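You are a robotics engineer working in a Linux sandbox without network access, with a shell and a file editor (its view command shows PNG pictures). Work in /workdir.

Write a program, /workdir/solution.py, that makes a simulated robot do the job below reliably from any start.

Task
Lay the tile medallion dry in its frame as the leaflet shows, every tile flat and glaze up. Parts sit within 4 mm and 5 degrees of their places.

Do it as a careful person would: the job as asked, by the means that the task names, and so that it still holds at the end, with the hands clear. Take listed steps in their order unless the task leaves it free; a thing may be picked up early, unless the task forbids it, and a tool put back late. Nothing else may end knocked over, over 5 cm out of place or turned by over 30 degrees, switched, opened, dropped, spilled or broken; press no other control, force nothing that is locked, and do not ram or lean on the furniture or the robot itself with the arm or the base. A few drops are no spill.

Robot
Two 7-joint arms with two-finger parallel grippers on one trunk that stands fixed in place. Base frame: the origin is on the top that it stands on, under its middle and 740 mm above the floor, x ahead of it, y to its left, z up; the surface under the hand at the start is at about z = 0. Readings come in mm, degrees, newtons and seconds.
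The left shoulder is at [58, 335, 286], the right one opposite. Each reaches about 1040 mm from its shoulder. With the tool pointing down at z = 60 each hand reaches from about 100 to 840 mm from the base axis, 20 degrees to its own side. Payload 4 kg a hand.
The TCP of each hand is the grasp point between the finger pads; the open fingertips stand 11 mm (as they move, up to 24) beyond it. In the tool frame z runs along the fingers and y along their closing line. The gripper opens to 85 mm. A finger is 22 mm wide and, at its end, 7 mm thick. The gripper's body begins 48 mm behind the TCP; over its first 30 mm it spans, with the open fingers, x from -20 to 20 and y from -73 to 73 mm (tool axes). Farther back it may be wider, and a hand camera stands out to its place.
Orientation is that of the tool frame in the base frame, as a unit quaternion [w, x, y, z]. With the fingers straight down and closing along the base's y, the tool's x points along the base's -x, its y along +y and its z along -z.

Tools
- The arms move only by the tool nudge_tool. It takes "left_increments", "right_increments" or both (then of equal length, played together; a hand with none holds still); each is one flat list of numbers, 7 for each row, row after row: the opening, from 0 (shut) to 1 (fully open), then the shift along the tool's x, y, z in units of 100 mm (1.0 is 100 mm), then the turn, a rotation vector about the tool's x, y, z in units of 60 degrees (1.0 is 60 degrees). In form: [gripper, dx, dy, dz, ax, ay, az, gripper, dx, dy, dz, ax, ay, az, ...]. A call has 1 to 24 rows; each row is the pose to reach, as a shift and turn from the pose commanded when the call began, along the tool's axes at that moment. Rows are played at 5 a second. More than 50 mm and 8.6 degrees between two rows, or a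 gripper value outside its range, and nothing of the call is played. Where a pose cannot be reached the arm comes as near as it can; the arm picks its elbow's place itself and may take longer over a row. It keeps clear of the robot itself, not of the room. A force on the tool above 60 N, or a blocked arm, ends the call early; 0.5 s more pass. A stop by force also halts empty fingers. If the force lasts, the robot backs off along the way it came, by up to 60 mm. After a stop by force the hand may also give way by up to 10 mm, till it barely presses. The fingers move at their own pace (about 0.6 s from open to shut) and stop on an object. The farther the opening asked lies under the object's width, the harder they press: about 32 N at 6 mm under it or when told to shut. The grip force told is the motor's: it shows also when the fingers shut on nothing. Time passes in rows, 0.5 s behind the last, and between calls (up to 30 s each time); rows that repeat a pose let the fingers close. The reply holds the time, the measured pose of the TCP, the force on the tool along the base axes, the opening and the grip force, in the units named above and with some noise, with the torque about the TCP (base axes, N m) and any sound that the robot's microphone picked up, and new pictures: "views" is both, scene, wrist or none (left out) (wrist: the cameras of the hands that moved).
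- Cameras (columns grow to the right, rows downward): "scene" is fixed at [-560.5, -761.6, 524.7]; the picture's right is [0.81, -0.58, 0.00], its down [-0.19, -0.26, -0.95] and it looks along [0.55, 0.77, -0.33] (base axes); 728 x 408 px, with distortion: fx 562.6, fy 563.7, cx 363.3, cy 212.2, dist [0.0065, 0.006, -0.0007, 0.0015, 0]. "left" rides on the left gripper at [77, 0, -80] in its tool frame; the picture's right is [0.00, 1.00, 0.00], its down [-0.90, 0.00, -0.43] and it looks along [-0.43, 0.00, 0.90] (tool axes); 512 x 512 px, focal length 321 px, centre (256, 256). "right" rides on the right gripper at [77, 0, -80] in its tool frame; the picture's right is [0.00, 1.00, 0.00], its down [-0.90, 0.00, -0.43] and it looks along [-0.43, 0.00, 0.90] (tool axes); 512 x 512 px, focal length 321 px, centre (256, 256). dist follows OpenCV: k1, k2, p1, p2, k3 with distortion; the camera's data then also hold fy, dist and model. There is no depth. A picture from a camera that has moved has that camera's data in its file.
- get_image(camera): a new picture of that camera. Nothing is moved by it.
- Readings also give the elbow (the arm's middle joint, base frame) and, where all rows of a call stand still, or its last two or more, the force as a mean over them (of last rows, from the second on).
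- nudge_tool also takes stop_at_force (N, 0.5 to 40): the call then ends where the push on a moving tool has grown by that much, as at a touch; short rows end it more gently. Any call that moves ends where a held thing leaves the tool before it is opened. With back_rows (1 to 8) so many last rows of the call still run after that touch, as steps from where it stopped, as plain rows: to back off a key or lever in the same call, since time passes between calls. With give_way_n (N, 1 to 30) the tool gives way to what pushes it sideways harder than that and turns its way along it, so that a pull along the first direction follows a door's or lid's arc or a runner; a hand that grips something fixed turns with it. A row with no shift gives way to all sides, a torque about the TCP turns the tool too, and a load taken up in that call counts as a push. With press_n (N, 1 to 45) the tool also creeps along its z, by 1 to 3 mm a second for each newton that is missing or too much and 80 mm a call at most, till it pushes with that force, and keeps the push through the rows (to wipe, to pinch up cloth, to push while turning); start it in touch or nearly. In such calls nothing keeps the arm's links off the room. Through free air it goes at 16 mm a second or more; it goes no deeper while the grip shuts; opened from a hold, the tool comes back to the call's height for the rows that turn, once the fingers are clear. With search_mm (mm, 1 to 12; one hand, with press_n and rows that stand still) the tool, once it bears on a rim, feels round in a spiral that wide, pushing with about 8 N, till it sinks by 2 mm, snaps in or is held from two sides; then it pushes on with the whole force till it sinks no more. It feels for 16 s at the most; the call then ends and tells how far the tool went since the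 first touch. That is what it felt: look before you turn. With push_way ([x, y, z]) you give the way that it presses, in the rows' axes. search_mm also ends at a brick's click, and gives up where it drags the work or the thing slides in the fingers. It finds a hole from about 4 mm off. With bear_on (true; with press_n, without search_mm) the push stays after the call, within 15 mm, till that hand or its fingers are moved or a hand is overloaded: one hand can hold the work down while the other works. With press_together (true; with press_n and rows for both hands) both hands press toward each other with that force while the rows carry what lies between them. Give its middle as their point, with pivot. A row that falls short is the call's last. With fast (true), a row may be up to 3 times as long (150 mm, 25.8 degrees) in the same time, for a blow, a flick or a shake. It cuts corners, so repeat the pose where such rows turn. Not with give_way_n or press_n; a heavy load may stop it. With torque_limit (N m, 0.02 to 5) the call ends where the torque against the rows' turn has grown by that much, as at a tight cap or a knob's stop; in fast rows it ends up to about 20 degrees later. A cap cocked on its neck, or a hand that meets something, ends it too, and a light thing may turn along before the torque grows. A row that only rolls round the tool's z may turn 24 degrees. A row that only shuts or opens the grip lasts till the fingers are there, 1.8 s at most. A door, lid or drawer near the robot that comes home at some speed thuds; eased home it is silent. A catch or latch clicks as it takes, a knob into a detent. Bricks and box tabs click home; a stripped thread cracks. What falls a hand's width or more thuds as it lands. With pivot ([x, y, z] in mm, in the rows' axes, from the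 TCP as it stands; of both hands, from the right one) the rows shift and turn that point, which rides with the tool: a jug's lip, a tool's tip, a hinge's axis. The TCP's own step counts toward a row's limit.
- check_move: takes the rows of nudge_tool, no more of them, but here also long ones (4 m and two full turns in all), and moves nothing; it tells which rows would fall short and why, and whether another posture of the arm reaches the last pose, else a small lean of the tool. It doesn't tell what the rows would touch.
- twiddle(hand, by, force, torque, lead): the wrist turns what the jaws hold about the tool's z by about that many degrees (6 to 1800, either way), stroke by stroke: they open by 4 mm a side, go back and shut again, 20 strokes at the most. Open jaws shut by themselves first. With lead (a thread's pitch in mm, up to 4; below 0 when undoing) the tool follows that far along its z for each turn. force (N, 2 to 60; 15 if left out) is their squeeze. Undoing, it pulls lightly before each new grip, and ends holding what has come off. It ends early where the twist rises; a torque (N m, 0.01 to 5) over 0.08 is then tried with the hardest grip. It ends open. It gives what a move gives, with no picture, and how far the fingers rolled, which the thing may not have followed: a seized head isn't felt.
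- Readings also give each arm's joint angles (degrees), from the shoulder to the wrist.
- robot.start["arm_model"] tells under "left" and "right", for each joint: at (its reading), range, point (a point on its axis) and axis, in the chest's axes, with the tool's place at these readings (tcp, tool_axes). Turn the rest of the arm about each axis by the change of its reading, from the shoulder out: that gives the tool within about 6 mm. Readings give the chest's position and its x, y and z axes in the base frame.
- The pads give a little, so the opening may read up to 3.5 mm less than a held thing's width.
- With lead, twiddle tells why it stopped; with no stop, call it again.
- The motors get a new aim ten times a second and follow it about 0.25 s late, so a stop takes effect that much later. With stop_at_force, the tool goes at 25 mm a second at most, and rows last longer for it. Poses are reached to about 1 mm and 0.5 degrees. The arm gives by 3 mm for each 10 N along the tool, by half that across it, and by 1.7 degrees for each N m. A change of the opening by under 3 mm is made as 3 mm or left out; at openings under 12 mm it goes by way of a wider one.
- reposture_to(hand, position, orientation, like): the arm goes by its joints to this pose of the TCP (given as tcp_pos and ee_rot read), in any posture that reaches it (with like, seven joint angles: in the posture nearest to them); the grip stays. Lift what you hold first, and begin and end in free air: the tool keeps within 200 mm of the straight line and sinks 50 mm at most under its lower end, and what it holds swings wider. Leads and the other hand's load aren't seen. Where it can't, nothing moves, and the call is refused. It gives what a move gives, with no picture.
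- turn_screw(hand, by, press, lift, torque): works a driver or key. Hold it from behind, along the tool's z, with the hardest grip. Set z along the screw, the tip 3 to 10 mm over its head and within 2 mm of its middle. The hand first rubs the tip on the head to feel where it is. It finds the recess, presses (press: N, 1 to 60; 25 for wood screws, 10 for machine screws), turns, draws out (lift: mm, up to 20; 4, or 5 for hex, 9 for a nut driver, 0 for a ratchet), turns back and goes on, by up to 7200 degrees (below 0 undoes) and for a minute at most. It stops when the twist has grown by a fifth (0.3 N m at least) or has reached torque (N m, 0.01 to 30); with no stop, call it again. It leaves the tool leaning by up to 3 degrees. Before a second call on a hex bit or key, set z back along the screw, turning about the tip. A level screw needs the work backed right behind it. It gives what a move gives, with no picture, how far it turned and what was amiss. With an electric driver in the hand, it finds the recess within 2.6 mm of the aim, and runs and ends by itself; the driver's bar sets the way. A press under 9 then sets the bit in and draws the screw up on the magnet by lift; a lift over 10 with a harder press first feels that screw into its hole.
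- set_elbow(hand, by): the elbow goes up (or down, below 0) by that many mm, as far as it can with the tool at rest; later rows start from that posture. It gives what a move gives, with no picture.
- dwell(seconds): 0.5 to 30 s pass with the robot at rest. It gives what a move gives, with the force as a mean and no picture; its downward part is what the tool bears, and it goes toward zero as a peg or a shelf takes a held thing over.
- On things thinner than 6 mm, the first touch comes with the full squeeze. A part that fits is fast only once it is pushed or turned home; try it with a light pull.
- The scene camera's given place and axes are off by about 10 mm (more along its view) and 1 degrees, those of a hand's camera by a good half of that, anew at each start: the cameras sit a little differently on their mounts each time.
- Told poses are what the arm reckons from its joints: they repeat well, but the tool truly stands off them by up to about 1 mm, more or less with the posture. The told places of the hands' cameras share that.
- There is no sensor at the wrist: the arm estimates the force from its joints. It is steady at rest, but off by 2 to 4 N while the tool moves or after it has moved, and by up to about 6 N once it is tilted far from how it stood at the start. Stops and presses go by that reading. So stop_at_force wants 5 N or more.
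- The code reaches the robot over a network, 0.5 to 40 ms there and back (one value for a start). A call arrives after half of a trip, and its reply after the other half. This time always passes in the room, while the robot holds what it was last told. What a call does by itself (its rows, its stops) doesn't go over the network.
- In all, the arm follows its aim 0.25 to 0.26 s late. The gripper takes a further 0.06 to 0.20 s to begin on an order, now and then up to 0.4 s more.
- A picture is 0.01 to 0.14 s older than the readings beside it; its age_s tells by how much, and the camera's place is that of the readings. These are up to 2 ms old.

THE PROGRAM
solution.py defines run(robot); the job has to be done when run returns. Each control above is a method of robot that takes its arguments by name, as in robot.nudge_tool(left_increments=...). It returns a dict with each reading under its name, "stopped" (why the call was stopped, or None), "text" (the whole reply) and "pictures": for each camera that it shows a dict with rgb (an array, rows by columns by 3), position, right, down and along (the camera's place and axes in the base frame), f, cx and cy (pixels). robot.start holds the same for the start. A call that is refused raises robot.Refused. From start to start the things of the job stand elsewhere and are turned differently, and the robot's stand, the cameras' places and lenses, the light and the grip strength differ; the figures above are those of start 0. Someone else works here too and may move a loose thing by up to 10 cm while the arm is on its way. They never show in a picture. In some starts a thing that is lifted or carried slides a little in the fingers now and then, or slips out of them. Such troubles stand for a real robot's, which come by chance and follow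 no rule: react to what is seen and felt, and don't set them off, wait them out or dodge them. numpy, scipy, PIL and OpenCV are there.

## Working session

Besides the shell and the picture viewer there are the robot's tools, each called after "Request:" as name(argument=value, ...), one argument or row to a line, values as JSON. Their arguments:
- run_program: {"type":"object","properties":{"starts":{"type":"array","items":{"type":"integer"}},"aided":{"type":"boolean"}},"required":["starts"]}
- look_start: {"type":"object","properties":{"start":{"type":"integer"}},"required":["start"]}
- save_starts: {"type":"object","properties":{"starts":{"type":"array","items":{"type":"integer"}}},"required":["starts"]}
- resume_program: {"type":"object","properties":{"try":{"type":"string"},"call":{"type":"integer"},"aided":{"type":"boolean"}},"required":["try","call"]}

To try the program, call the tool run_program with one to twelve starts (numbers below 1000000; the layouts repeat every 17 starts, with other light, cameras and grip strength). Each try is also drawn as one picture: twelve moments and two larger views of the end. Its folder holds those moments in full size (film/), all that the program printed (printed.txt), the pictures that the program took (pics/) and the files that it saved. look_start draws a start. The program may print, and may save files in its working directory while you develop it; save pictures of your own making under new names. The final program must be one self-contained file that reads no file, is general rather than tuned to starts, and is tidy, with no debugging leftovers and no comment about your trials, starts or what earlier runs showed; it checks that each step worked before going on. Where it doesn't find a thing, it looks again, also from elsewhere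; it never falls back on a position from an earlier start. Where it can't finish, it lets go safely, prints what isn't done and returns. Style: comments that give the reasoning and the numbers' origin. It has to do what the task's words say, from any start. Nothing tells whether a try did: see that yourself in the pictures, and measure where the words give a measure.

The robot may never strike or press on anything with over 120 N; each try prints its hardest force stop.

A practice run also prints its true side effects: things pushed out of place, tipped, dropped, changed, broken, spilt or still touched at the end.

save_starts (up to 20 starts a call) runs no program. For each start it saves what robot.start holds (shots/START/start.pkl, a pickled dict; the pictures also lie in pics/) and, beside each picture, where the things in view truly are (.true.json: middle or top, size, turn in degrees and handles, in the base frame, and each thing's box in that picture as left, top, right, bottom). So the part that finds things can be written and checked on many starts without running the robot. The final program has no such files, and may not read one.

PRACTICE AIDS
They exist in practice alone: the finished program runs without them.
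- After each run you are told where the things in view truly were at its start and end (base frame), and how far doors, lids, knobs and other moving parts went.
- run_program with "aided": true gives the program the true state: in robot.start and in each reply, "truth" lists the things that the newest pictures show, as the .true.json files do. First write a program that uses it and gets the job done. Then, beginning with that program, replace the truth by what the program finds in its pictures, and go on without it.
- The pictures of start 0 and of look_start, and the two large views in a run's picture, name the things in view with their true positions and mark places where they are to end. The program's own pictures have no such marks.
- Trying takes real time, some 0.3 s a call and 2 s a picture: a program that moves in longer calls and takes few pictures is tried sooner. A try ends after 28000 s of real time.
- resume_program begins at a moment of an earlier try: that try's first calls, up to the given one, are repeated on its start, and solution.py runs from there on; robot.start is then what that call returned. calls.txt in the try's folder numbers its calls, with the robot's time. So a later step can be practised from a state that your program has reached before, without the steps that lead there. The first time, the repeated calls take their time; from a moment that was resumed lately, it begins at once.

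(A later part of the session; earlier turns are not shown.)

```bash
cd /workdir && cat src/30_bench.py src/40_plan.py
```

```text
# ---------------------------------------------------------------------------------------------
# What lies on the table
# ---------------------------------------------------------------------------------------------

# Spreads for fit_tile: a tile that lies on something known can only slide and spin.
LYING = (5.0, 5.0, 0.3, 0.1, 0.1, 4.0)


class Bench:
    """The frame and the tiles, as last seen."""

    def __init__(self, body, frame):
        self.body, self.frame = body, frame
        self.loose, self.laid = [], {}
        self.mirages = []  # tiles that a closer look did not bear out

    def place(self, slot):
        return self.frame * Pose.level(slot.u, slot.v, FLOOR, slot.turn)

    def blocks(self, but=None):
        """Pose, length, width and height of all that lies about."""
        rails = [self.frame.spun(turn).varied([0, (INNER + OUTER) / 2, 0, 0, 0, 0]) for turn in (0, 90, 180, 270)]
        return ([(self.frame, 2 * BOARD, 2 * BOARD, FLOOR)] + [(rail, 2 * OUTER, OUTER - INNER, RIM) for rail in rails]
                + [(tile.pose, *tile.size[:3]) for tile in (*self.loose, *self.laid.values()) if tile is not but])

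    def ground(self, points, margin=0.0, but=None):
        """The height of what is under points, or within a margin beside them."""
        return np.max([np.where(plan_distance(points, pose, length, width) < margin, pose.p[2] + height, 0.0)
                       for pose, length, width, height in self.blocks(but)], 0)

    def gap(self, points, but=None):
        """How far points are from the frame and from the tiles (below 0 inside them)."""
        gaps = []
        for pose, *extent in self.blocks(but):
            local = np.abs(pose.inverse()(points) - UP * extent[2] / 2) - np.array(extent) / 2
            gaps.append(np.linalg.norm(np.maximum(local, 0), axis=-1) + np.minimum(local.max(-1), 0))
        return np.min(gaps, 0)

    def on_frame(self, tile):
        return plan_distance(tile.pose(tile.footprint(-2, 8)), self.frame, 2 * OUTER, 2 * OUTER).min() < 0

    def resting(self, tile, pose, margin, but=None):
        """The pose in which a tile comes to rest when let down at pose: the lowest for its middle."""
        local = tile.footprint(margin, 3)
        under = self.ground(pose.flattened(0)(local), but=but or tile)
        if np.ptp(under) < 0.5:
            return pose.flattened(under.max())
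        z, along, across = linprog([1, 0, 0], A_ub=-np.c_[np.ones(len(local)), local[:, :2]], b_ub=-under,
                                   bounds=[(None, None), (-0.6, 0.6), (-0.6, 0.6)]).x
        return Pose([*pose.p[:2], z], turned(pose.yaw, -math.degrees(math.atan(along)), math.degrees(math.atan(across))))

    def slides(self, tile, goal):
        """Whether a tile can be slid straight to goal without having to climb onto anything."""
        start = tile.pose.flattened(0)
        goal = Pose.level(*goal.p[:2], 0, start.yaw + wrap(goal.yaw - start.yaw, tile.period))
        heights = [self.resting(tile, start.toward(goal, share), -2.0).p[2] for share in np.linspace(0, 1, 9)]
        return np.diff(heights).max() < 0.3

    # ----- looking for tiles

    def search(self, view, kind, grid):
        points = grid.points(0)
        allowed = self.body.table.holds(points)
        if self.body.leaflet is not None:  # its drawings look like tiles
            sheet = self.body.leaflet.varied([0, 0, 0, 0, -LEAFLET_LEAN, 0]).inverse()
            eye, local = sheet(view.pose.p), sheet(points + UP * 10)
            crossing = eye + (local - eye) * (eye[0] / (eye[0] - local[..., :1] + 1e-9))
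            allowed &= ~((eye[0] * local[..., 0] < 0) & (np.abs(crossing[..., 1]) < LEAFLET_WIDTH / 2)
                         & (crossing[..., 2] < LEAFLET_HEIGHT / math.cos(math.radians(LEAFLET_LEAN))))
        laid = [np.vstack([tile.pose(tile.footprint(2, 200) + UP * z) for z in (0, tile.size.height)])
                for tile in self.laid.values() if tile.kind == kind]
        # A tile on the frame lies on its floor, on its rails or on other tiles: 12 to 22 mm up.
        ground = np.where(plan_distance(points, self.frame, 2 * OUTER, 2 * OUTER) < 0, 18.0, 0.0)
        return find_tiles(view, kind, grid, ground, allowed, laid)

    @staticmethod
    def clash(tile, others):
        """Whether a tile is only another sighting of one of the others."""
        points = tile.pose(tile.footprint(-2, 6))
        return any(np.mean(other.distance(points) < (12 if other.kind == tile.kind else 0)) > 0.4 for other in others)

    def take_stock(self, views):
        """List the loose tiles anew, from pictures of the whole table."""
        grid = work_area(2.0)
        found = [tile for view in views for kind in SIZES for tile in self.search(view, kind, grid)]
        self.loose = []
        for tile in sorted(found, key=lambda tile: -tile.score):
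            wanted = sum(slot.kind == tile.kind and slot not in self.laid for slot in SLOTS)
            if (sum(other.kind == tile.kind for other in self.loose) < wanted and not self.clash(tile, self.loose)
                    and not (tile.score < 0.8 and self.clash(tile, self.mirages))):
                self.loose.append(tile)

    def measure(self, view, tile, pose):
        """Fit a tile's edges from a rough pose, on whatever is there. Returns it so, and the fit's quality."""
        def fitted(toppled, margin):
            guess = Tile(tile.kind, pose, toppled=toppled)
            for reach in (7.0, 3.0):
                guess.pose = guess.pose.flattened(0) if margin is None else self.resting(guess, guess.pose, margin, tile)
                fit = fit_tile(view, guess, LYING, reach)
                guess.pose = fit.pose
            # Seen from aside, a pencil tile is about as wide standing as lying: a change needs good grounds.
            return guess, quality(fit) - 0.12 * (toppled != tile.toppled)

        # Whether it rests on an edge that it barely reaches cannot be told from above, so try both.
        margins = (-2.0, 0.5) if self.on_frame(tile.at(pose)) else (None, -2.0)
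        ways = (False, True) if tile.kind == "pencil" else (False,)
        return max(itertools.starmap(fitted, itertools.product(ways, margins)), key=lambda result: result[1])

    def find_again(self, view, tile):
        """Bring a loose tile's pose up to date from a close picture; tells whether it shows there."""
        # It may have been moved by 100 mm, and half a pencil tile reaches 82 mm farther.
        grid = Grid(tile.pose.p[:2] - 210, tile.pose.p[:2] + 210, 1.5)
        others = [other for other in self.loose if other is not tile and other.kind == tile.kind]
        found = [seen for seen in self.search(view, tile.kind, grid) if not self.clash(seen, others)]
        if not found:
            return False
        seen = max(found, key=lambda seen: seen.score - np.linalg.norm(seen.pose.p - tile.pose.p) / 400)
        measured, fitness = self.measure(view, tile, seen.pose)
        tile.vague, tile.score = fitness < 0.65, 1.0
        if tile.vague:
            tile.pose = self.resting(tile, seen.pose, -2.0)
        else:
            tile.pose, tile.toppled = measured.pose, measured.toppled
        return True

    # ----- measuring against the frame

    def frame_shift(self, view, load=None):
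        """What carries the frame's pose to where one picture shows it, or None if it does not.

        An arm stands off its readings by up to 1 mm, which changes with its posture.
        """
        hidden = [self.proud_part(tile) for tile in self.laid.values()]
        if load is not None:
            hidden.append(view.tool(load.corners()))
        fit = fit_outline(view, "wood", self.frame, FRAME_OUTLINE, (1.2, 1.2, 0.3, 0.15, 0.15, 0.6), 3.5, hidden)
        return fit.pose * self.frame.inverse() if mean_support(fit) > 0.35 else None

    @staticmethod
    def proud_part(tile):
        """The corners of what shows of a laid tile over the rails."""
        return np.maximum(tile.corners(), [-math.inf, -math.inf, RIM])

    def check_laid(self, view, slots):
        """Measure laid tiles against the frame; returns the slots whose tiles the picture did not show."""
        shift = self.frame_shift(view)
        if shift is None:
            return list(slots)
        unseen = []
        for slot in slots:
            tile = self.laid[slot]
            taller = [shift(self.proud_part(other)) for other in self.laid.values() if other.size.height > tile.size.height]
            fit = fit_tile(view, tile.moved(shift), LYING, 4.0, taller)
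            shows = quality(fit) > 0.6
            if slot.kind == "pencil":
                # It was felt into its slot, and brown against brown measures no better than that.
                stayed = fit_tile(view, tile.moved(shift), (0.3, 0.3, 0.1, 0.1, 0.1, 0.2), 2.0)
                if mean_support(stayed) > max(0.35, quality(fit) - 0.4):
                    fit, shows = stayed, True
            if shows:
                tile.pose = (shift.inverse() * fit.pose).flattened(FLOOR)
            else:
                unseen.append(slot)
        return unseen


# ---------------------------------------------------------------------------------------------
# Choosing a tile, a hand and a grip
# ---------------------------------------------------------------------------------------------

class Grip:
    """A way to take a tile by its long sides, as tool poses in the tile's axes.

    along is the place on its length and foot the height of the fingertips' lowest corner over its
    underside. pitch leans the hand along the tile, which gains reach. skew turns the jaws off the
    tile's direction, so that it swings into line as they shut. They come down wider by slack.
    """

    def __init__(self, size, along, foot, pitch=0.0, skew=0.0, slack=14.0, cost=0.0):
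        sine, cosine = math.sin(math.radians(pitch)), math.cos(math.radians(pitch))
        # A steeply leaning pad touches the tile round its lowest corner only.
        lead = -11 * cosine * np.sign(pitch) * ramp(abs(pitch), 10, 35)
        tips = Pose.tool([lead, 0, foot + 11 * abs(sine)], 0, pitch)
        tool = tips.varied([0, 0, -tip_reach(size.width), 0, 0, 0])
        self.taking, self.holding = Pose.level(along, 0, 0, skew) * tool, Pose.level(along, 0, 0, 0) * tool
        span = (size.width + (14 + 1.2 * size.height) * abs(math.sin(math.radians(skew)))) / math.cos(math.radians(skew))
        self.opening = min(span + slack, FULL_OPENING)
        self.skew = skew
        self.cost = cost + (skew / 20) ** 2


def laying_grips(size):
    """Grips that can go into the frame, where the fingers must stay over the wall tiles' tops.

    A wall tile is held by its upper 5 mm, and a pencil tile by the 9 mm that will stand out. Both
    ends of that show in the hand's camera if it is held 8 mm off its middle.
    """
    foot, middle, spare = (11.0, 8.0, 50.0) if size == SIZES["pencil"] else (5.0, 0.0, size.length / 2 - 18)
    return [Grip(size, middle + share * spare, foot, pitch, cost=(share * spare / 40) ** 2 + (pitch / 9) ** 2)
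            for share, pitch in itertools.product((0, 0.3, -0.3, 0.6, -0.6, 1, -1), (0, 5, -5, 10, -10))]


def fetching_grips(tile):
    """Deep grips, for bringing a tile out from where it is hard to get at, and shallow ones for tight spots."""
    size = tile.size
    # A toppled pencil tile is to be handed over, so most of it should stand out, away from the camera.
    best = -32.0 if tile.toppled else 0.0
    places = np.linspace(-1, 1, 5) * (size.length / 2 - 18)
    grips = [Grip(size, along, 2.0, pitch, skew, cost=((along - best) / 40) ** 2 + (pitch / 35) ** 2)
             for along, pitch, skew in itertools.product(places, (0, 12, -12, 24, -24, 35, 45, 54),
                                                         (0, 12, -12, 24, -24, 34, -34))]
    grips += [Grip(size, along, foot, slack=slack, cost=((along - best) / 40) ** 2 + 0.5 + 3 / slack)
              for along, foot, slack in itertools.product(places, (2.0, 0.55 * size.height), (14.0, 5.0))]
    if tile.vague:  # wide jaws forgive a wrong place
        for grip in grips:
            grip.cost += 2
        grips += [Grip(size, along, 2.0, slack=26.0, cost=(along / 40) ** 2) for along in places]
    return grips


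# Take tile, which lies at pose, and put it at goal: in the frame if final, else on the table.
Plan = namedtuple("Plan", "cost arm tile pose grip goal final")
# The tool poses of the two hands as one takes a toppled pencil tile over, and the taker's grip.
Meeting = namedtuple("Meeting", "giving taking holding")

# What it costs to put a tile down on the way, in the units of Arm.strain.
RELAY_COST = 3.0
# How far a hand stands back before and after a handover.
STANDOFF = (0.0, 0.0, -70.0, 0.0, 0.0, 0.0)


class Planner:
    def __init__(self, body, bench):
        self.body, self.bench = body, bench
        self.arms = list(body.arms.values())
        self.failed = []  # arms and tool poses at which something went wrong

    def reach_costs(self, arm, tools, load=None):
        above = [tool.shifted(UP * PASSING_HEIGHT) for tool in tools]
        costs = arm.strain(tools, load=load) + 0.3 * arm.strain(above, load=load)
        for other, failed in self.failed:
            if other is arm:
                costs += [3.0 * (np.linalg.norm(tool.p - failed.p) < 25 and angle_between(tool, failed) < 15) for tool in tools]
        return costs

    def pick_costs(self, arm, tile, grips, pose=None):
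        """For each grip the cost of taking a tile with it, and the tile's pose that it goes with."""
        poses = [(pose or tile.pose).spun(turn) for turn in range(0, 360, tile.period)]
        costs = np.array([self.reach_costs(arm, [pose * grip.taking for grip in grips]) for pose in poses])
        for i, j in zip(*np.nonzero(np.isfinite(costs))):
            tool, grip = poses[i] * grips[j].taking, grips[j]
            points = tool(np.vstack([finger_points(grip.opening), finger_points(tile.size.width)]))
            if grip.skew:
                points = np.vstack([points, (tool * grip.holding.inverse())(tile.footprint(0, 12) + UP * 5)])
            room = min(self.bench.gap(points, but=tile).min(), self.body.clearance(points).min())
            costs[i, j] += grip.cost + 1.5 * ramp(room, 6, 0.5) if room > 0.5 and points[:, 2].min() > 0.5 else math.inf
        return costs.min(0) + 5 * max(0.0, 0.9 - tile.score), [poses[i] for i in costs.argmin(0)]

    def laying_costs(self, arm, slot, grips):
        poses = [self.bench.place(slot).spun(turn) for turn in (0, 180)]
        costs = np.array([self.reach_costs(arm, [pose * grip.holding for grip in grips]) for pose in poses])
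        return costs.min(0), [poses[i] for i in costs.argmin(0)]

    def free_places(self, tile):
        """Level poses at which a tile would lie on the table with room for the fingers round it."""
        spots = work_area(30.0).points(0).reshape(-1, 3)
        spots = spots[self.body.table.holds(spots) & (self.bench.gap(spots + UP * 5, but=tile) > 30)]
        poses = [Pose.level(x, y, 0, yaw) for x, y, _ in spots for yaw in range(0, 180, 30)]
        if not poses:
            return []
        points = place_all(poses, tile.footprint(0, 25) + UP * 5)
        free = ((self.bench.gap(points, but=tile).min(1) > 28) & (self.body.clearance(points).min(1) > 50)
                & self.body.table.holds(place_all(poses, tile.footprint(50, 300))).all(1))
        return [pose.spun(turn) for pose in itertools.compress(poses, free) for turn in (0, 180)]

    def place_to_spare(self, arm):
        """The nearest free place to which an arm can bring the tile that it holds."""
        held = arm.load.moved(arm.aim)
        places = self.free_places(held)
        tools = [place * arm.load.pose.inverse() for place in places]
        costs = (self.reach_costs(arm, tools) if places else np.zeros(0)) + [
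            np.linalg.norm(place.p - held.pose.p) / 200 + angle_between(place, held.pose) / 90 for place in places]
        for i in np.argsort(costs)[:20]:
            if np.isfinite(costs[i]) and arm.route(arm.aim, tools[i].shifted(UP * PASSING_HEIGHT), arm.load):
                return places[i]
        raise Trouble("there is no free place within reach")

    def direct_plans(self, slot, tiles):
        grips = laying_grips(SIZES[slot.kind])
        for arm in self.arms:
            laying, goals = self.laying_costs(arm, slot, grips)
            for tile in tiles:
                if tile.kind == slot.kind and not tile.toppled and not tile.vague:
                    picking, poses = self.pick_costs(arm, tile, grips)
                    for cost, pose, grip, goal in zip(picking + laying, poses, grips, goals):
                        yield Plan(cost + np.linalg.norm(goal.p - pose.p) / 1500, arm, tile, pose, grip, goal, True)

    def relay_plans(self, tile):
        """Plans to put a tile down where one of the hands can take it on into the frame."""
        places = self.free_places(tile)
        if not places:
            return
        slot = next(slot for slot in SLOTS if slot.kind == tile.kind and slot not in self.bench.laid)
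        laying = laying_grips(SIZES[tile.kind])
        onward = np.full(len(places) // 2, math.inf)
        for arm in self.arms:
            best = np.min(self.laying_costs(arm, slot, laying)[0] + [grip.cost for grip in laying])
            costs = self.reach_costs(arm, [place * laying[0].holding for place in places])
            onward = np.minimum(onward, best + 2 * costs.reshape(-1, 2).min(1))
        onward = np.repeat(onward, 2) + [np.linalg.norm(place.p - tile.pose.p) / 600 for place in places]
        grips = fetching_grips(tile)
        for arm in self.arms:
            picking, poses = self.pick_costs(arm, tile, grips)
            for i in np.argsort(picking)[:3]:
                if np.isfinite(picking[i]):
                    turns = np.array([abs(wrap(place.yaw - poses[i].yaw)) / 400 for place in places])
                    costs = onward + turns + self.reach_costs(arm, [place * grips[i].holding for place in places])
                    for j in np.argsort(costs)[:8]:
                        yield Plan(RELAY_COST + picking[i] + costs[j], arm, tile, poses[i], grips[i], places[j], False)

    @staticmethod
    def carrying_route(plan):
        start = (plan.pose * plan.grip.taking).shifted(UP * max(PASSING_HEIGHT - plan.pose.p[2], 15))
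        goal = plan.goal.at_height(PASSING_HEIGHT) * plan.grip.holding
        return plan.arm.route(start, goal, plan.tile.at(plan.grip.holding.inverse()))

    def first_passable(self, plans):
        plans = sorted((plan for plan in plans if np.isfinite(plan.cost)), key=lambda plan: plan.cost)
        return next(filter(self.carrying_route, plans[:40]), None)

    def plan(self, slot, tiles):
        """The cheapest way to bring one of the tiles into a slot or nearer to it, or None."""
        best = self.first_passable(self.direct_plans(slot, tiles))
        if best is None or best.cost > RELAY_COST:
            relays = [plan for tile in tiles for plan in self.relay_plans(tile)]
            best = self.first_passable(relays + ([best] if best else []))
        return best

    def approved_plan(self, slot, tile):
        """The cheapest plan for a tile to which the robot's own check has no objection, or None."""
        for _ in range(8):
            plan = self.plan(slot, [tile])
            if plan is None:
                break
            arm, carrying = plan.arm, self.carrying_route(plan)
            self.body.other(arm).park()
            if arm.elbow_astray() or not arm.route(arm.aim, carrying[0]):
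                arm.park()
            taking = (arm.route(arm.aim, carrying[0]) or carrying[:1])[::-15][::-1] + [plan.pose * plan.grip.taking]
            leaving = taking + carrying[::12] + [plan.goal * plan.grip.holding]
            objected = next(filter(arm.falls_short, (taking, leaving)), None)
            if objected is None:
                return plan
            self.failed.append((arm, objected[-1]))
        return None

    def way_out(self, tile):
        """The nearest place to which a tile can be slid so that the fingers have room beside it, or None."""
        grips = laying_grips(tile.size)
        for distance, direction in itertools.product((15, 30, 50), range(0, 360, 30)):
            goal = self.bench.resting(tile, tile.pose.shifted(turned(direction) @ [distance, 0, 0]), -2.0)
            if (self.bench.slides(tile, goal) and self.body.table.holds(goal(tile.footprint(0, 300))).all()
                    and self.body.clearance(goal(tile.footprint(0, 25))).min() > 0
                    and any(self.pick_costs(arm, tile, grips, goal)[0].min() < 5 for arm in self.arms)):
                return goal
        return None

    def meeting(self, giver):
        """Where the other hand can take a toppled pencil tile by its flanks, or None.

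        The tile's y must point to its glazed top. The hands stand at right angles to each other,
        each leaning about 45 degrees to its own side.
        """
        taker, size, held = self.body.other(giver), SIZES["pencil"], giver.load.pose.inverse()
        upright = Pose([0, -size.height / 2, size.width / 2], turned(0, 0, -90))
        # 80 mm between the two hands' fingers leave 40 mm between their knuckles.
        along = np.clip(held.p[0] - math.copysign(80, held.p[0]), -62, 62)
        ahead = 180 if giver.outward > 0 else 0
        poses = [Pose([x, y, z], turned(ahead + yaw, 0, lean)) for x, y, z, yaw, lean in itertools.product(
            range(200, 700, 60), range(-240, 241, 60), (85, 140, 210), (0, 20, -20, 40, -40, 60, -60), (45, 35, 55))]
        P = np.array([pose.p for pose in poses])
        costs = self.reach_costs(giver, [pose * held for pose in poses], giver.load)
        # Should the tile slip, it had best not fall far, nor onto anything.
        costs += P[:, 2] / 70 + 0.7 * (self.bench.gap(P * [1, 1, 0]) < 40) + 9 * ~self.body.table.holds(P)
        choices = []
        for turn in (0, 180):
            holding = Pose.level(along, 0, 0, turn) * Grip(size, 0, 6.0).holding
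            apart = np.linalg.norm(held(HAND_BALLS[:, :3])[:, None] - (upright * holding)(HAND_BALLS[:, :3]), axis=-1)
            apart = np.min(apart - HAND_BALLS[:, 3] - HAND_BALLS[:, 3:])
            tools = [pose * upright * holding for pose in poses]
            total = costs + self.reach_costs(taker, tools) + 2 * ramp(apart, 35, 5)
            choices += [(total[i], Meeting(poses[i] * held, tools[i], holding)) for i in np.argsort(total)[:15]]
        for cost, meeting in sorted(choices, key=lambda choice: choice[0]):
            if (np.isfinite(cost) and giver.route(giver.aim, meeting.giving.varied(STANDOFF), giver.load)
                    and taker.route(taker.rest, meeting.taking.varied(STANDOFF))):
                return meeting
        return None
```

```bash
cd /workdir && sed -n 1,290p src/50_job.py
```

```text
# ---------------------------------------------------------------------------------------------
# The job
# ---------------------------------------------------------------------------------------------

# Places from which each hand looks over the table: heading, radius and pitch for Arm.overlook.
OVERLOOKS = ((50, 330, 12), (-8, 600, 25), (-5, 330, 5), (-55, 320, 0))
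OTHER_OVERLOOKS = ((85, 300, 0), (25, 520, 20), (15, 280, -10), (-35, 480, 15), (-75, 260, -10))

# How far off its place, in mm and degrees, a tile is set right, and how far it may stay if that
# does not help. The task allows 4 mm and 5 degrees; the rest is for the error of measuring.
NEAT, TOLERABLE = (2.0, 2.0), (3.2, 4.0)
DRAGS = 3
# Nine tiles take nine to fifteen steps if all goes well; the rest is for slips and second tries.
STEPS, SETBACKS = 90, 12


class Job:
    def __init__(self, robot):
        self.body = Body(robot)
        self.arms = list(self.body.arms.values())
        self.bench = self.planner = None
        self.begun = set()  # the slots whose turn has come
        self.drags = dict.fromkeys(SLOTS, 0)
        self.shaken = False  # whether laid tiles may have been pushed since they were measured

    # ----- getting to know the table

    def look_over(self, overlooks):
        views = []
        for arm in self.arms:
            arm.park()
        for arm in self.arms:
            for overlook in overlooks:
                try:
                    arm.swing(arm.overlook(*overlook))
                except Trouble as trouble:
                    print("One view is left out:", trouble)
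                    continue
                views.append(arm.look())
            arm.swing(arm.rest)
        return views

    def frame_views(self, arm, frame, distance):
        """Pictures of the frame with the hand turned, and with the frame on either side in them."""
        views = []
        for roll, aside in ((-100, 0.22), (-100, -0.22), (-10, 0.25), (10, -0.25), (100, 0.22), (100, -0.22)):
            pose = arm.viewpoint(frame.p + UP * RIM, distance, arm.heading(frame.p) + 180 + roll, aside=aside)
            if pose is not None and arm.route(arm.aim, pose):
                arm.travel(pose)
                views.append(arm.look())
        return views

    def survey(self):
        for arm in self.arms:  # the leaflet's place is not known yet, so get above it first
            arm.rise(arm.rest.p[2] - 20 - arm.aim.p[2])
        for arm in self.arms:
            arm.swing(arm.rest)
        views = []
        for overlooks in (OVERLOOKS, OTHER_OVERLOOKS):
            views += self.look_over(overlooks)
            for arm in self.arms:
                arm.camera.balance([view for view in views if view.camera is arm.camera])
            for view in views:
                view.refresh()
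            frame = find_frame(views)
            self.body.table = Table(views)
            if frame is not None:
                self.body.leaflet = find_leaflet(self.body.table, frame)
            if self.body.leaflet is not None:
                break
        else:
            raise Trouble("the frame or the leaflet is not to be seen")

        close = []
        for distance in (290, 340):
            close += [view for arm in self.arms for view in self.frame_views(arm, frame, distance)]
            exact = calibrate(close, frame)
            for view in views + close:
                view.refresh()
            exact = exact and turn_to_top(exact, close)
            if exact:
                break
        else:
            raise Trouble("the frame's edges or its TOP mark could not be made out")

        self.body.table = Table(views + close)
        self.body.leaflet = find_leaflet(self.body.table, exact) or self.body.leaflet
        self.bench = Bench(self.body, exact)
        self.planner = Planner(self.body, self.bench)
        self.bench.take_stock(views + close)
        if len(self.bench.loose) < len(SLOTS):  # one that is not on the list might be knocked
            self.bench.take_stock(views + close + self.look_over(OTHER_OVERLOOKS))

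    def survey_again(self):
        """Find the leaflet and the loose tiles afresh, when things are not as they were last seen."""
        views = self.look_over(OVERLOOKS + OTHER_OVERLOOKS)
        self.body.leaflet = find_leaflet(Table(views), self.bench.frame) or self.body.leaflet
        self.bench.take_stock(views + [self.view_frame(0)])

    def look_at(self, point, distance, yaw, pitch=0.0, arm=None):
        """A picture of a point: with the given arm if it can, else with the one that is better placed."""
        for arm in sorted(self.arms, key=lambda other: (other is not arm, other.awkwardness(point))):
            pose = arm.viewpoint(point, distance, yaw(arm), pitch)
            if pose is not None:
                arm.asked_opening = FULL_OPENING
                arm.travel(pose)
                if arm.opening < FULL_OPENING - 2:
                    arm.set_fingers(FULL_OPENING)
                return arm.look()
        raise Trouble(f"no hand can look at {point[:2].round()}")

    def view_frame(self, turn):
        middle = self.bench.frame.p + UP * RIM
        return self.look_at(middle, 230, lambda arm: arm.heading(middle) + 180 + turn)

    def inspect(self, tile, plan):
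        """Look closely at a loose tile, along it and as the plan would take it; it may have been moved."""
        def yaw(arm):
            wished = (plan.pose * plan.grip.taking).tool_angles[0] if plan else arm.heading(tile.pose.p) + 180
            return wished + wrap(tile.pose.yaw - wished, tile.period) + turn

        seen = False
        for distance, turn in ((200, 0), (330, 0), (200, 0), (240, 80)):
            pitch = plan.grip.taking.tool_angles[1] if plan else 0.0
            view = self.look_at(tile.pose.p + UP * 10, distance, yaw, pitch, plan and plan.arm)
            if self.bench.find_again(view, tile):
                seen = True
                if not tile.vague and distance < 300:
                    break
        if not seen:
            self.bench.loose.remove(tile)
            self.bench.mirages.append(tile)
            raise Trouble(f"no {tile.kind} tile shows near {tile.pose.p[:2].round()}")
        tile.fallen &= tile.vague or tile.pose.p[2] > 1

    # ----- taking up and putting down

    def pick(self, plan):
        arm, tile, grip = plan.arm, plan.tile, plan.grip

        def over(tool):
            return tool.shifted(UP * (tile.corners()[:, 2].max() + 12 - tip_height(tool, grip.opening)))

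        arm.asked_opening = grip.opening
        arm.travel(over(plan.pose * grip.taking))
        arm.set_fingers(grip.opening)
        tile.pose = plan.pose
        measured, fitness = self.bench.measure(arm.look(), tile, tile.pose)
        if fitness > 0.55:
            changed = measured.toppled != tile.toppled or angle_between(measured.pose, tile.pose) > 8
            tile.pose, tile.toppled = measured.pose, measured.toppled
            if changed:
                raise Trouble(f"from close by, the {tile.kind} tile lies otherwise than it seemed to")
        elif not tile.vague:
            raise Trouble(f"the {tile.kind} tile is no longer where it was seen")
        tool = tile.pose * grip.taking
        if arm.falls_short([over(tool), tool]):
            raise Trouble(f"the {arm.hand} arm cannot get down to the {tile.kind} tile")
        arm.trim(over(tool))

        # The grip is only a few millimetres deep, so feel for the surface that the tile lies on.
        deepest = tool.shifted(UP * (tile.pose.p[2] - tip_height(tool, grip.opening)))
        if tile.pose.tilt < 1 and self.bench.gap(deepest(finger_points(grip.opening)) + UP * 3, but=tile).min() > 2:
            if arm.feel(deepest.shifted(-UP * 3)):
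                error = tip_height(arm.pose, arm.opening) - tile.pose.p[2]
                if error > 3:
                    raise Trouble(f"the fingers met something {error:.0f} mm too high")
                tool = tool.shifted(UP * error)
        elif arm.feel(tool) and arm.pose.p[2] > tool.p[2] + 1.5:
            if arm.pose.p[2] > tool.p[2] + tile.size.height / 2 or not tile.vague:
                raise Trouble(f"the fingers met something beside the {tile.kind} tile")
            tool = arm.aim.shifted(UP * 1.5)
        arm.trim(tool)

        # 6 mm under its width gives the full squeeze. Openings under 12 mm go by way of a wider one.
        arm.set_fingers(0 if tile.kind == "pencil" else tile.size.width - 8)
        if tile.vague and tile.kind == "pencil":
            tile.toppled = arm.opening > 16
        width = tile.size.width
        if not width - 3 < arm.opening < (grip.opening - 3 if grip.skew or tile.vague else width + 2.5):
            raise Trouble(f"the fingers shut to {arm.opening:.0f} mm on the {tile.kind} tile")
        landed = arm.pose.inverse()(tool.p) * [1, 0, 1]
        arm.load = tile.at(grip.holding.inverse().shifted(landed))
        self.bench.loose.remove(tile)
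        arm.rise(15)
        arm.clear_up()

    def measure_load(self, arm, view):
        """See how the tile sits in the fingers: it can slide along the pads and swing between them."""
        load = arm.load
        if not arm.holds_load():
            raise Trouble(f"the {load.kind} tile has slipped out")
        # The pads centre it. A wall tile's crisp edges also show what the camera is still off by.
        aside, spin = (0.05, 0.05) if load.kind == "pencil" else (0.6, 0.6)
        fit = fit_tile(view, load.moved(view.tool), (3, aside, 0.3, 0.05, 0.3, spin), 4.0)
        if quality(fit) < 0.75 or fit.support[0::2][fit.seen[0::2] >= 4].min(initial=1) < 0.5:
            tips = Pose([0, 0, tip_reach(arm.opening)], np.eye(3))
            starts = [view.tool * tips.varied([along, 0, down, 0, swing, 0]) * tips.inverse()
                      for swing in (0, 5, -5, 12, -12, 20, -20) for along in (0, 7, -7) for down in (0, 3)]
            fits = [fit_tile(view, load.moved(start), (4, aside, 1.5, 0.05, 4, spin), 4.0) for start in starts]
            if load.kind == "pencil":
                # Its soft edges fit many poses a little. Only a clear fit with both ends in view is
                # believed; a swing that goes unseen is evened out when it is felt down.
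                fits = [fit for fit in fits if quality(fit) > 0.85 and fit.seen.min() >= 4]
            fit = max([fit] + fits, key=lambda fit: round(quality(fit), 1))
        if quality(fit) > 0.45:
            load.pose = view.tool.inverse() * fit.pose
        elif load.kind != "pencil":
            raise Trouble(f"the {load.kind} tile does not show in the fingers as it should")

    def let_go(self, arm):
        """Open just enough to clear the tile, and go up."""
        tile = arm.load.moved(arm.pose)
        arm.set_fingers(arm.opening + 7)
        arm.load = None
        arm.rise(40)
        return tile

    def put_down(self, arm, goal):
        tool = goal * arm.load.pose.inverse()
        try:
            arm.travel(tool.shifted(UP * PASSING_HEIGHT))
            # A tile that has slid in the fingers hangs lower, and one end of it lower still.
            if arm.feel(tool.shifted(-UP * 6)) and arm.holds_load() and arm.pose.p[2] > tool.p[2] + 9:
                raise Trouble("something lies where the tile was to be put down")
        except Trouble:
            self.planner.failed.append((arm, tool))
            raise
        if not arm.holds_load():
            raise Trouble(f"the {arm.load.kind} tile has slipped out")
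        tile = self.let_go(arm)
        tile.pose = tile.pose.flattened(0)
        self.bench.loose.append(tile)

    def stand_up(self, giver, spare):
        """Hand a toppled pencil tile over to the other hand, which sets it down glaze up.

        One hand alone would have to lie on the table for that. If the hands cannot meet with
        this grip, the tile is put down at spare, to be taken anew.
        """
        taker = self.body.other(giver)
        giver.travel(spare.at_height(PASSING_HEIGHT) * giver.load.pose.inverse())
        view = giver.look()
        self.measure_load(giver, view)
        if glaze_side(view, giver.load.moved(view.tool)) < 0:
            giver.load.pose = giver.load.pose.spun(180)
        meeting = self.planner.meeting(giver)
        if meeting is None:
            self.planner.failed.append((giver, spare * giver.load.pose.inverse()))
            self.put_down(giver, self.planner.place_to_spare(giver))
            return
        planned = giver.load.pose
        try:
            giver.travel(meeting.giving.varied(STANDOFF))
            taker.asked_opening = 45.0
            taker.travel(meeting.taking.varied(STANDOFF), alone=False)
            taker.set_fingers(45.0)
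            giver.move(meeting.giving, stride=15.0)
            self.measure_load(giver, giver.look())
            giver.trim(meeting.giving * planned * giver.load.pose.inverse())
            if taker.falls_short([meeting.taking]):
                raise Trouble("the hands cannot get near enough to each other")
            self.hand_over(giver, taker, meeting)
        except Trouble:
            self.planner.failed += [(giver, meeting.giving), (taker, meeting.taking)]
            raise
        self.put_down(taker, self.planner.place_to_spare(taker))

    @staticmethod
    def hand_over(giver, taker, meeting):
        try:
            if taker.feel(meeting.taking):
                raise Trouble("the taking hand met something")
            taker.set_fingers(0)
            if abs(taker.opening - SIZES["pencil"].width) > 2.5:
                raise Trouble(f"the taking hand shut to {taker.opening:.0f} mm on the pencil tile")
            giver.load, taker.load = None, Tile("pencil", meeting.holding.inverse())
        finally:
            empty = giver if giver.load is None else taker
            empty.set_fingers(45.0)
            empty.move(empty.aim.varied(STANDOFF), stride=15.0)

    def steer(self, arm, goal):
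        """Bring the held tile over goal. Returns what carries poses into this arm's reckoning there."""
        under = self.bench.ground(goal(arm.load.footprint(4, 5))).max()
        arm.clear_up()
        if np.linalg.norm((arm.aim(arm.load.pose.p) - goal.p)[:2]) > 10:
            arm.travel(goal.at_height(PASSING_HEIGHT) * arm.load.pose.inverse())
        for _ in range(2):
            view = arm.look()
```

```bash
cd /workdir && sed -n 290,560p src/50_job.py; cat src/dev.py src/drop.py
```

```text
            view = arm.look()
            self.measure_load(arm, view)
            shift = self.bench.frame_shift(view, arm.load)
            if shift is None:
                raise Trouble("the frame does not show under the held tile")
            arm.trim(shift * goal.at_height(max(under, RIM) + 4) * arm.load.pose.inverse())
        return shift

    def lay_wall_tile(self, arm, slot, goal):
        """Lower it 3 mm clear of its neighbours, slide it up to them, and let go.

        Beside a neighbour one finger has to stay above that, so the tile sinks its last 6 mm alone.
        """
        clear = self.bench.frame.R @ [*slot.home, 0] * -3.0
        shift = self.steer(arm, goal.shifted(clear))
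        tool = goal * arm.load.pose.inverse()
        tips = tool(np.vstack([finger_points(arm.opening), finger_points(arm.opening + 7)]))
        under = self.bench.ground(tips, margin=1.0)
        lift = max(0.0, np.max(under + 1.0 - tips[:, 2]))
        tool = shift * tool.shifted(UP * lift)
        touched = arm.feel(tool.shifted(clear - UP * (0 if lift else 2.5)))
        early = arm.pose.p[2] - tool.p[2]
        if not arm.holds_load() or early > 2.2:
            raise Trouble(f"the {slot.name} stopped {early:.0f} mm too high")
        arm.trim(tool.shifted(UP * (early + 0.7 if touched else 0)))

    def lay_pencil_tile(self, arm, slot, goal):
        """Set it on the rails at its corner, slide it in off them, and lower it into its slot.

        The wall tiles stand 2 mm over the rails, so sliding in pushes back any that is in the way.
        """
        corner = self.bench.frame.R @ [*slot.home, 0]
        along = goal.R[:, 0] * (corner @ goal.R[:, 0])
        out = corner - along
        onto = 3.5 * out + 2.0 * along
        for inward, back in ((0.6, 0.5), (1.3, 1.3), (0.0, 1.0), (1.3, 0.0)):
            tool = self.steer(arm, goal.shifted(onto)) * goal * arm.load.pose.inverse()
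            arm.feel(tool.shifted(onto + UP * (RIM - FLOOR - 3)))
            on_rail = arm.pose.p[2] - tool.p[2]
            if not arm.holds_load() or on_rail > RIM - FLOOR + 6:
                raise Trouble(f"the {slot.name} stopped {on_rail:.0f} mm over the floor")
            entry = -inward * out - back * along
            arm.trim(tool.shifted(entry + UP * (on_rail + 0.4)))
            arm.feel(tool.shifted(entry - UP * 2.5))
            if not arm.holds_load():
                raise Trouble(f"the {slot.name} has slipped out")
            seated = arm.pose.p[2] - tool.p[2]
            if seated < 2 or on_rail - seated > RIM - FLOOR - 1.5:
                arm.trim(tool.shifted(0.4 * corner + UP * (seated + 0.3)))
                return
            print(f"The {slot.name} stands {seated:.0f} mm high; trying again.")
        raise Trouble(f"the {slot.name} does not go into its slot")

    def carry_in(self, plan, slot):
        arm = plan.arm
        self.measure_load(arm, arm.look())
        (self.lay_pencil_tile if slot.kind == "pencil" else self.lay_wall_tile)(arm, slot, plan.goal)
        if not arm.holds_load():
            raise Trouble(f"the {slot.name} has slipped out")
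        self.let_go(arm)
        self.bench.laid[slot] = Tile(slot.kind, plan.goal)
        if self.bench.check_laid(arm.look(), [slot]):
            self.review([slot])

    def free_hand(self, arm, on_the_spot):
        """Put down what a hand still holds, at a free place or on the spot, and lift the fingers clear."""
        if arm.load is not None and arm.holds_load():
            if on_the_spot:
                arm.feel(arm.aim.shifted(-UP * (arm.aim(arm.load.corners())[:, 2].min() + 4)))
            else:
                arm.clear_up()
                self.put_down(arm, self.planner.place_to_spare(arm))
        if arm.load is not None:
            tile, arm.load = arm.load.moved(arm.pose), None
            tile.pose, tile.fallen = self.bench.resting(tile, tile.pose, -2.0), True
            self.bench.loose.append(tile)
            arm.set_fingers(max(arm.opening, tile.size.width) + 7)
        elif arm.asked_opening < max(arm.opening - 3, 5):  # shut on something that it was not meant to hold
            arm.set_fingers(min(max(arm.opening + 10, 30), FULL_OPENING))
        # A pencil tile that has fallen across a laid one stands 52 mm high.
        arm.clear_up(60.0)

    def recover(self):
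        """After trouble: leave both hands empty and clear."""
        for arm in sorted(self.arms, key=lambda arm: arm.load is not None):
            for attempt in range(5):
                try:
                    self.free_hand(arm, on_the_spot=attempt >= 3)
                    break
                except Trouble as trouble:
                    print(f"While freeing the {arm.hand} hand: {trouble}.")

    # ----- checking and setting right

    def off_place(self, slot, limits):
        return np.any(np.greater(self.bench.laid[slot].offset(self.bench.place(slot)), limits))

    def review(self, slots):
        """Measure laid tiles from above; those that do not show in their places count as loose."""
        for turn in (0, 70, -70):
            if slots:
                slots = self.bench.check_laid(self.view_frame(turn), slots)
        for slot in slots:
            print(f"The {slot.name} does not show flat in its place.")
            self.bench.loose.append(self.bench.laid.pop(slot))

    def drag(self, tile, goal):
        """Slide a tile toward goal under two fingertips, where they have no room to grip it."""
        choices = []
        for arm, turn in itertools.product(self.arms, (0, 90, 180, 270)):
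            # Fingertips far apart along the tile steer its turn best.
            opening = min((tile.size.length if turn % 180 else tile.size.width) - 25, 60) if tile.kind != "pencil" or turn % 180 else 0
            tool = tile.pose.flattened(tile.pose.p[2]).spun(turn) * Pose(UP * (tile.size.height + tip_reach(opening)), FINGERS_DOWN)
            cost = self.planner.reach_costs(arm, [tool, tool.shifted((goal.p - tile.pose.p) * [1, 1, 0])]).sum()
            choices.append((cost - opening / 30, arm, tool, opening))
        cost, arm, tool, opening = min(choices, key=lambda choice: choice[0])
        if math.isinf(cost):
            raise Trouble(f"no hand can press on the {tile.kind} tile")
        arm.asked_opening = opening
        arm.travel(tool.shifted(UP * 30))
        arm.set_fingers(opening)
        if not arm.feel(tool.shifted(-UP * 5)):
            raise Trouble(f"no {tile.kind} tile is felt under the fingers")
        # 2.5 mm of the arm's give make 8 N. The arm and the pads yield 1 mm before the tile follows.
        arm.follow([arm.aim.shifted(-UP * 2.5)])
        way = (goal.p - tile.pose.p) * [1, 1, 0]
        turn = wrap(goal.yaw - tile.pose.yaw, tile.period)
        arm.follow([arm.aim.shifted(way * (1 + 1 / max(np.linalg.norm(way), 1))).spun(-turn)], 3.0)
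        arm.rise(45)
        arm.set_fingers(FULL_OPENING)
        tile.pose = Pose(goal.p, turned(tile.pose.yaw + turn - goal.yaw) @ goal.R)
        return arm

    def set_right(self, slot):
        """Drag a laid wall tile onto its place; a pencil tile that is off is taken up again."""
        if slot.kind == "pencil" or self.drags[slot] >= DRAGS:
            self.bench.loose.append(self.bench.laid.pop(slot))
            self.drags[slot] = 0
            raise Trouble("it is off its place")
        self.drags[slot] += 1
        arm = self.drag(self.bench.laid[slot], self.bench.place(slot))
        self.shaken = True
        if self.bench.check_laid(arm.look(), [slot]):
            self.review([slot])

    def adopt(self, tile):
        """Count a wall tile as laid if it lies flat in the frame and can be slid to a place whose turn has come."""
        if tile.kind != "pencil" and not tile.vague and tile.pose.tilt < 1 and abs(tile.pose.p[2] - FLOOR) < 1:
            for slot in self.begun.difference(self.bench.laid):
                distance, turn = tile.offset(self.bench.place(slot))
                if slot.kind == tile.kind and distance < 70 and turn < 20 and self.bench.slides(tile, self.bench.place(slot)):
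                    self.bench.loose.remove(tile)
                    self.bench.laid[slot] = tile
                    return True
        return False

    # ----- one tile after the other

    def strays(self):
        """Loose tiles that have to be seen to before any other."""
        return [tile for tile in self.bench.loose if tile.fallen or self.bench.on_frame(tile)]

    def advance(self, slot):
        """Bring a tile into a slot, or one stage nearer to it."""
        bench, planner = self.bench, self.planner
        if not any(tile.kind == slot.kind for tile in bench.loose):
            self.survey_again()
        tiles = self.strays()[-1:] or [tile for tile in bench.loose if tile.kind == slot.kind]
        if not tiles:
            raise Trouble(f"no loose {slot.kind} tile is to be seen")
        plan = planner.plan(slot, tiles)
        tile = plan.tile if plan else tiles[0]
        self.inspect(tile, plan)
        self.shaken |= bench.on_frame(tile)
        if self.adopt(tile):
            return
        plan = planner.approved_plan(slot, tile)
        if plan is None:
            goal = planner.way_out(tile)
            if goal is None:
                raise Trouble(f"no hand can get at the {tile.kind} tile")
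            self.drag(tile, goal)
            return
        try:
            self.pick(plan)
        except Trouble:
            planner.failed.append((plan.arm, plan.pose * plan.grip.taking))
            raise
        if plan.final:
            self.carry_in(plan, slot)
        elif tile.toppled and not tile.vague:
            self.stand_up(plan.arm, plan.goal)
        else:
            self.put_down(plan.arm, plan.goal)

    def next_slot(self):
        """The first slot that is empty, or whose tile should be set right; None if there is none."""
        for slot in SLOTS:
            fussy = slot.kind != "pencil" and self.drags[slot] < DRAGS
            if slot not in self.bench.laid or self.off_place(slot, NEAT if fussy else TOLERABLE):
                return slot
        return None

    def step(self):
        """Do the next thing that is due; tells whether the job is done."""
        if self.shaken and not self.strays():
            self.review(list(self.bench.laid))
            self.shaken = False
        slot = self.next_slot()
        if slot is None:
            return True
        self.begun.add(slot)
        if slot in self.bench.laid:
            self.set_right(slot)
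        else:
            self.advance(slot)
        self.shaken |= self.next_slot() is None  # the whole medallion gets a last look
        return False

    def work(self):
        self.survey()
        setbacks, furthest, lost = 0, 0, False
        for _ in range(STEPS):
            try:
                if lost:
                    lost = False
                    self.survey_again()
                if self.step():
                    return
            except Trouble as trouble:
                print(f"Setback: {trouble}.")
                self.recover()
                setbacks += 1
                if setbacks >= SETBACKS:
                    break
                self.shaken = True
                lost = isinstance(trouble, Bump) or setbacks % 4 == 0
            if len(self.bench.laid) > furthest:
                setbacks, furthest = 0, len(self.bench.laid)
        raise Trouble("too many tries have not helped")

    def undone(self):
        return [slot for slot in SLOTS
                if self.bench is None or slot not in self.bench.laid or self.off_place(slot, TOLERABLE)]


def run(robot):
    job = Job(robot)
    try:
        job.work()
    except Trouble as trouble:
        print(f"Giving up: {trouble}.")
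    for arm in job.arms:
        try:
            arm.park()
        except Trouble as trouble:
            print(f"While clearing the hands: {trouble}.")
    if job.undone():
        print("Not done:", ", ".join(slot.name for slot in job.undone()))
    else:
        print("All nine tiles lie in their places.")


# ----- development harness (not part of the final program)
import pickle, time, sys, traceback, builtins
class Watchdog(BaseException): pass
np.set_printoptions(suppress=True,precision=1,linewidth=170)
LOG=[None]; VIEWS=[]; SPY=[None]
def log(*a):
    s=SPY[0]; builtins.print(f'[{s.n} {s.clock:.0f}s v{len(VIEWS)-1}]',*a,file=LOG[0],flush=True)
def print(*a):
    log('PRINT',*a)
    if str(a[0]).startswith(('Giving','Not done','All')): builtins.print(*a)
class Spy:
    def __init__(s, robot, maxcalls=1800, maxtime=2400):
        s._r=robot; s.start=robot.start; s.Refused=robot.Refused; s.n=0; s.t0=time.time(); s.mc=maxcalls; s.mt=maxtime
        s.truth=None; s.clock=0
    def __getattr__(s,name):
        fn=getattr(s._r,name)
        def g(**k):
            s.n+=1
            if s.n>s.mc or time.time()-s.t0>s.mt: raise Watchdog('watchdog')
            j0=name=='set_elbow' and JOB[0].body.reading[k['hand']+'_joint angles']; r=fn(**k); s.truth=r.get('truth',s.truth); s.clock=r.get('clock',s.clock)
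            for key in r:
                if any(w in key for w in ('reach','sound','short','hear')) and 'every row' not in key: log('   reply:',key,str(r[key])[:150])
            if name=='set_elbow': log('   set_elbow',j0,r[k['hand']+'_joint angles'])
            if r.get('stopped') and 'as much as was asked' not in r['stopped']: log('   stopped:',r['stopped'][:200])
            return r
        return g
def pe(p): return np.r_[p.p,Rotation.from_matrix(p.R).as_euler('ZYX',degrees=True)]
def true_near(kind,p):
    T=[t for t in SPY[0].truth or [] if kind in t['name']]
    if not T: return ''
    t=min(T,key=lambda t:np.linalg.norm(np.array(t['centre'])-p)); return f"TRUE {t['centre']} y{t['yaw']} t{t['tilt']} z{t['foot_top_z']}"
def safe(fn,*a,**k):
    try: fn(*a,**k)
    except Exception as e: log('HOOK ERROR',repr(e))
def after(cls,name,fn):
    old=getattr(cls,name)
    def new(*a,**k):
        r=old(*a,**k); safe(fn,r,*a,**k); return r
    setattr(cls,name,new)
def before(cls,name,fn):
    old=getattr(cls,name)
    def new(*a,**k):
        safe(fn,*a,**k); return old(*a,**k)
    setattr(cls,name,new)
def tp(t): return (t.kind,t.pose.p,t.pose.R,t.toppled)
JOB=[None]
def keep(view,arm):
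    b=JOB[0].bench
    VIEWS.append(dict(tag=sys._getframe(2).f_code.co_name,hand=arm.hand,told=(view.told.p,view.told.R),mount=(view.camera.mount.p,view.camera.mount.R),error=view.camera.error.copy(),table=view.camera.table_rgb,opening=view.opening,cal=view.camera.calibrated,f=view.f,truth=SPY[0].truth,
      load=arm.load and tp(arm.load),frame=b and (b.frame.p,b.frame.R),laid=b and {SLOTS.index(s):tp(t) for s,t in b.laid.items()},loose=b and [tp(t) for t in b.loose]))
after(Arm,'look',keep)
before(Job,'survey',lambda j:JOB.__setitem__(0,j))
after(Job,'survey',lambda r,j:log('survey frame',pe(j.bench.frame)[[0,1,3]],'leaflet',pe(j.body.leaflet)[[0,1,3]],[a.camera.error for a in j.arms],[(t.kind[0],round(t.score,2)) for t in j.bench.loose]))
before(Job,'advance',lambda j,s:log('=====',s.name))
before(Job,'survey_again',lambda j:log('SURVEY AGAIN'))
after(Job,'survey_again',lambda r,j:log('  stock',[(t.kind[0],t.pose.p[:2].round(),round(t.score,2)) for t in j.bench.loose]))
after(Bench,'find_again',lambda r,b,v,t:(not r or t.vague or t.toppled or t.pose.p[2]>1) and log('  find',r,'VAGUE'*int(t.vague),'TOPPLED'*int(t.toppled),pe(t.pose),true_near(t.kind,t.pose.p)))
after(Job,'adopt',lambda r,j,t:r and log('  ADOPT'))
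after(Planner,'meeting',lambda r,p,g:log('  meeting',r and (r.giving.p,r.giving.tool_angles,r.taking.p,r.taking.tool_angles)))
after(Job,'put_down',lambda r,j,a,g:log('  put down',pe(j.bench.loose[-1].pose)[[0,1,3]]))
before(Job,'pick',lambda j,p:log('pick',p.arm.hand,f'cost {p.cost:.1f}',pe(p.pose),'grip',p.grip.holding.p[0].round(),p.grip.taking.tool_angles[:2],'final' if p.final else f'relay {pe(p.goal)[[0,1,3]]}',true_near(p.tile.kind,p.pose.p)))
after(Job,'measure_load',lambda r,j,a,v:log('  load',a.opening,pe(Pose([0,0,-tip_reach(a.opening)],np.eye(3)).shifted(0).__class__([0,0,0],FINGERS_DOWN)*Pose([0,0,-tip_reach(a.opening)],np.eye(3))*a.load.pose),'at',pe(v.tool*a.load.pose),true_near(a.load.kind,v.tool.p)))
after(Bench,'frame_shift',lambda r,b,v,l=None:log('  shift',r and pe(b.frame.inverse()*r*b.frame)))
after(Arm,'feel',lambda r,a,g:log('  feel',r,'left',(a.pose.p-g.p),'tip',round(tip_height(a.pose,a.opening),1),'load',a.load and round(a.pose(a.load.pose.p)[2],1)))
after(Bench,'check_laid',lambda r,b,v,ss:[log('  laid',s.name,'UNSEEN' if s in r else '',(b.frame.inverse()(b.laid[s].pose.p)-[s.u,s.v,0])[:2],round(wrap(b.laid[s].pose.yaw-b.place(s).yaw,90),1),b.laid[s].pose.p[:2],true_near(s.kind,b.laid[s].pose.p)) for s in ss])
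before(Job,'drag',lambda j,t,g:log('DRAG',t.offset(g)))
real_run=run
def run(robot):
    LOG[0]=open('out.txt','w'); SPY[0]=Spy(robot)
    try: real_run(SPY[0])
    except BaseException:
        log(traceback.format_exc()); builtins.print('CRASH',traceback.format_exc()[-150:])
    finally:
        b=JOB[0].bench
        pickle.dump(VIEWS,open('views.pkl','wb')); log('real',round(time.time()-SPY[0].t0))


# ----- practice only: let go of tiles on purpose on the way in, to exercise the recovery
import random
DROPS={'n':0}
_steer=Job.steer
def steer(self,arm,goal):
    rng=DROPS.setdefault('rng',random.Random(int(abs(self.arms[0].camera.error[0])*1e4)))
    key=tuple(goal.p.round(-1)); far=np.linalg.norm((arm.aim(arm.load.pose.p)-goal.p)[:2])
    if far>20 and DROPS.get(key,0)<1 and rng.random()<0.75:
        DROPS[key]=DROPS.get(key,0)+1
        track=arm.route(arm.aim,goal.at_height(PASSING_HEIGHT)*arm.load.pose.inverse(),arm.load)
        d=rng.uniform(0,220)
        if track:
            k=next(i for i,p in enumerate(track) if np.linalg.norm(p.p-track[-1].p)<=d)
            step=max(np.linalg.norm(track[1].p-track[0].p)/25,angle_between(track[0],track[1])/6.5); n=max(1,int(1/step))
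            k0=max(0,k-4*n); arm.move(*track[:k0+1],stride=25.0)
            poses=[track[min(k0+n*i,120)] for i in range(1,7)]
            rows=arm.rows(poses,arm.asked_opening); key=arm.hand+'_increments'
            for i in range(2,6): rows[key][7*i]=(arm.opening+12)/85
            self.body.call('nudge_tool',**rows); arm.aim=poses[-1]
            arm.set_fingers(arm.asked_opening)
            log('  DROPPED at',round(d)); raise Trouble('dropped for practice')
    return _steer(self,arm,goal)
Job.steer=steer
```

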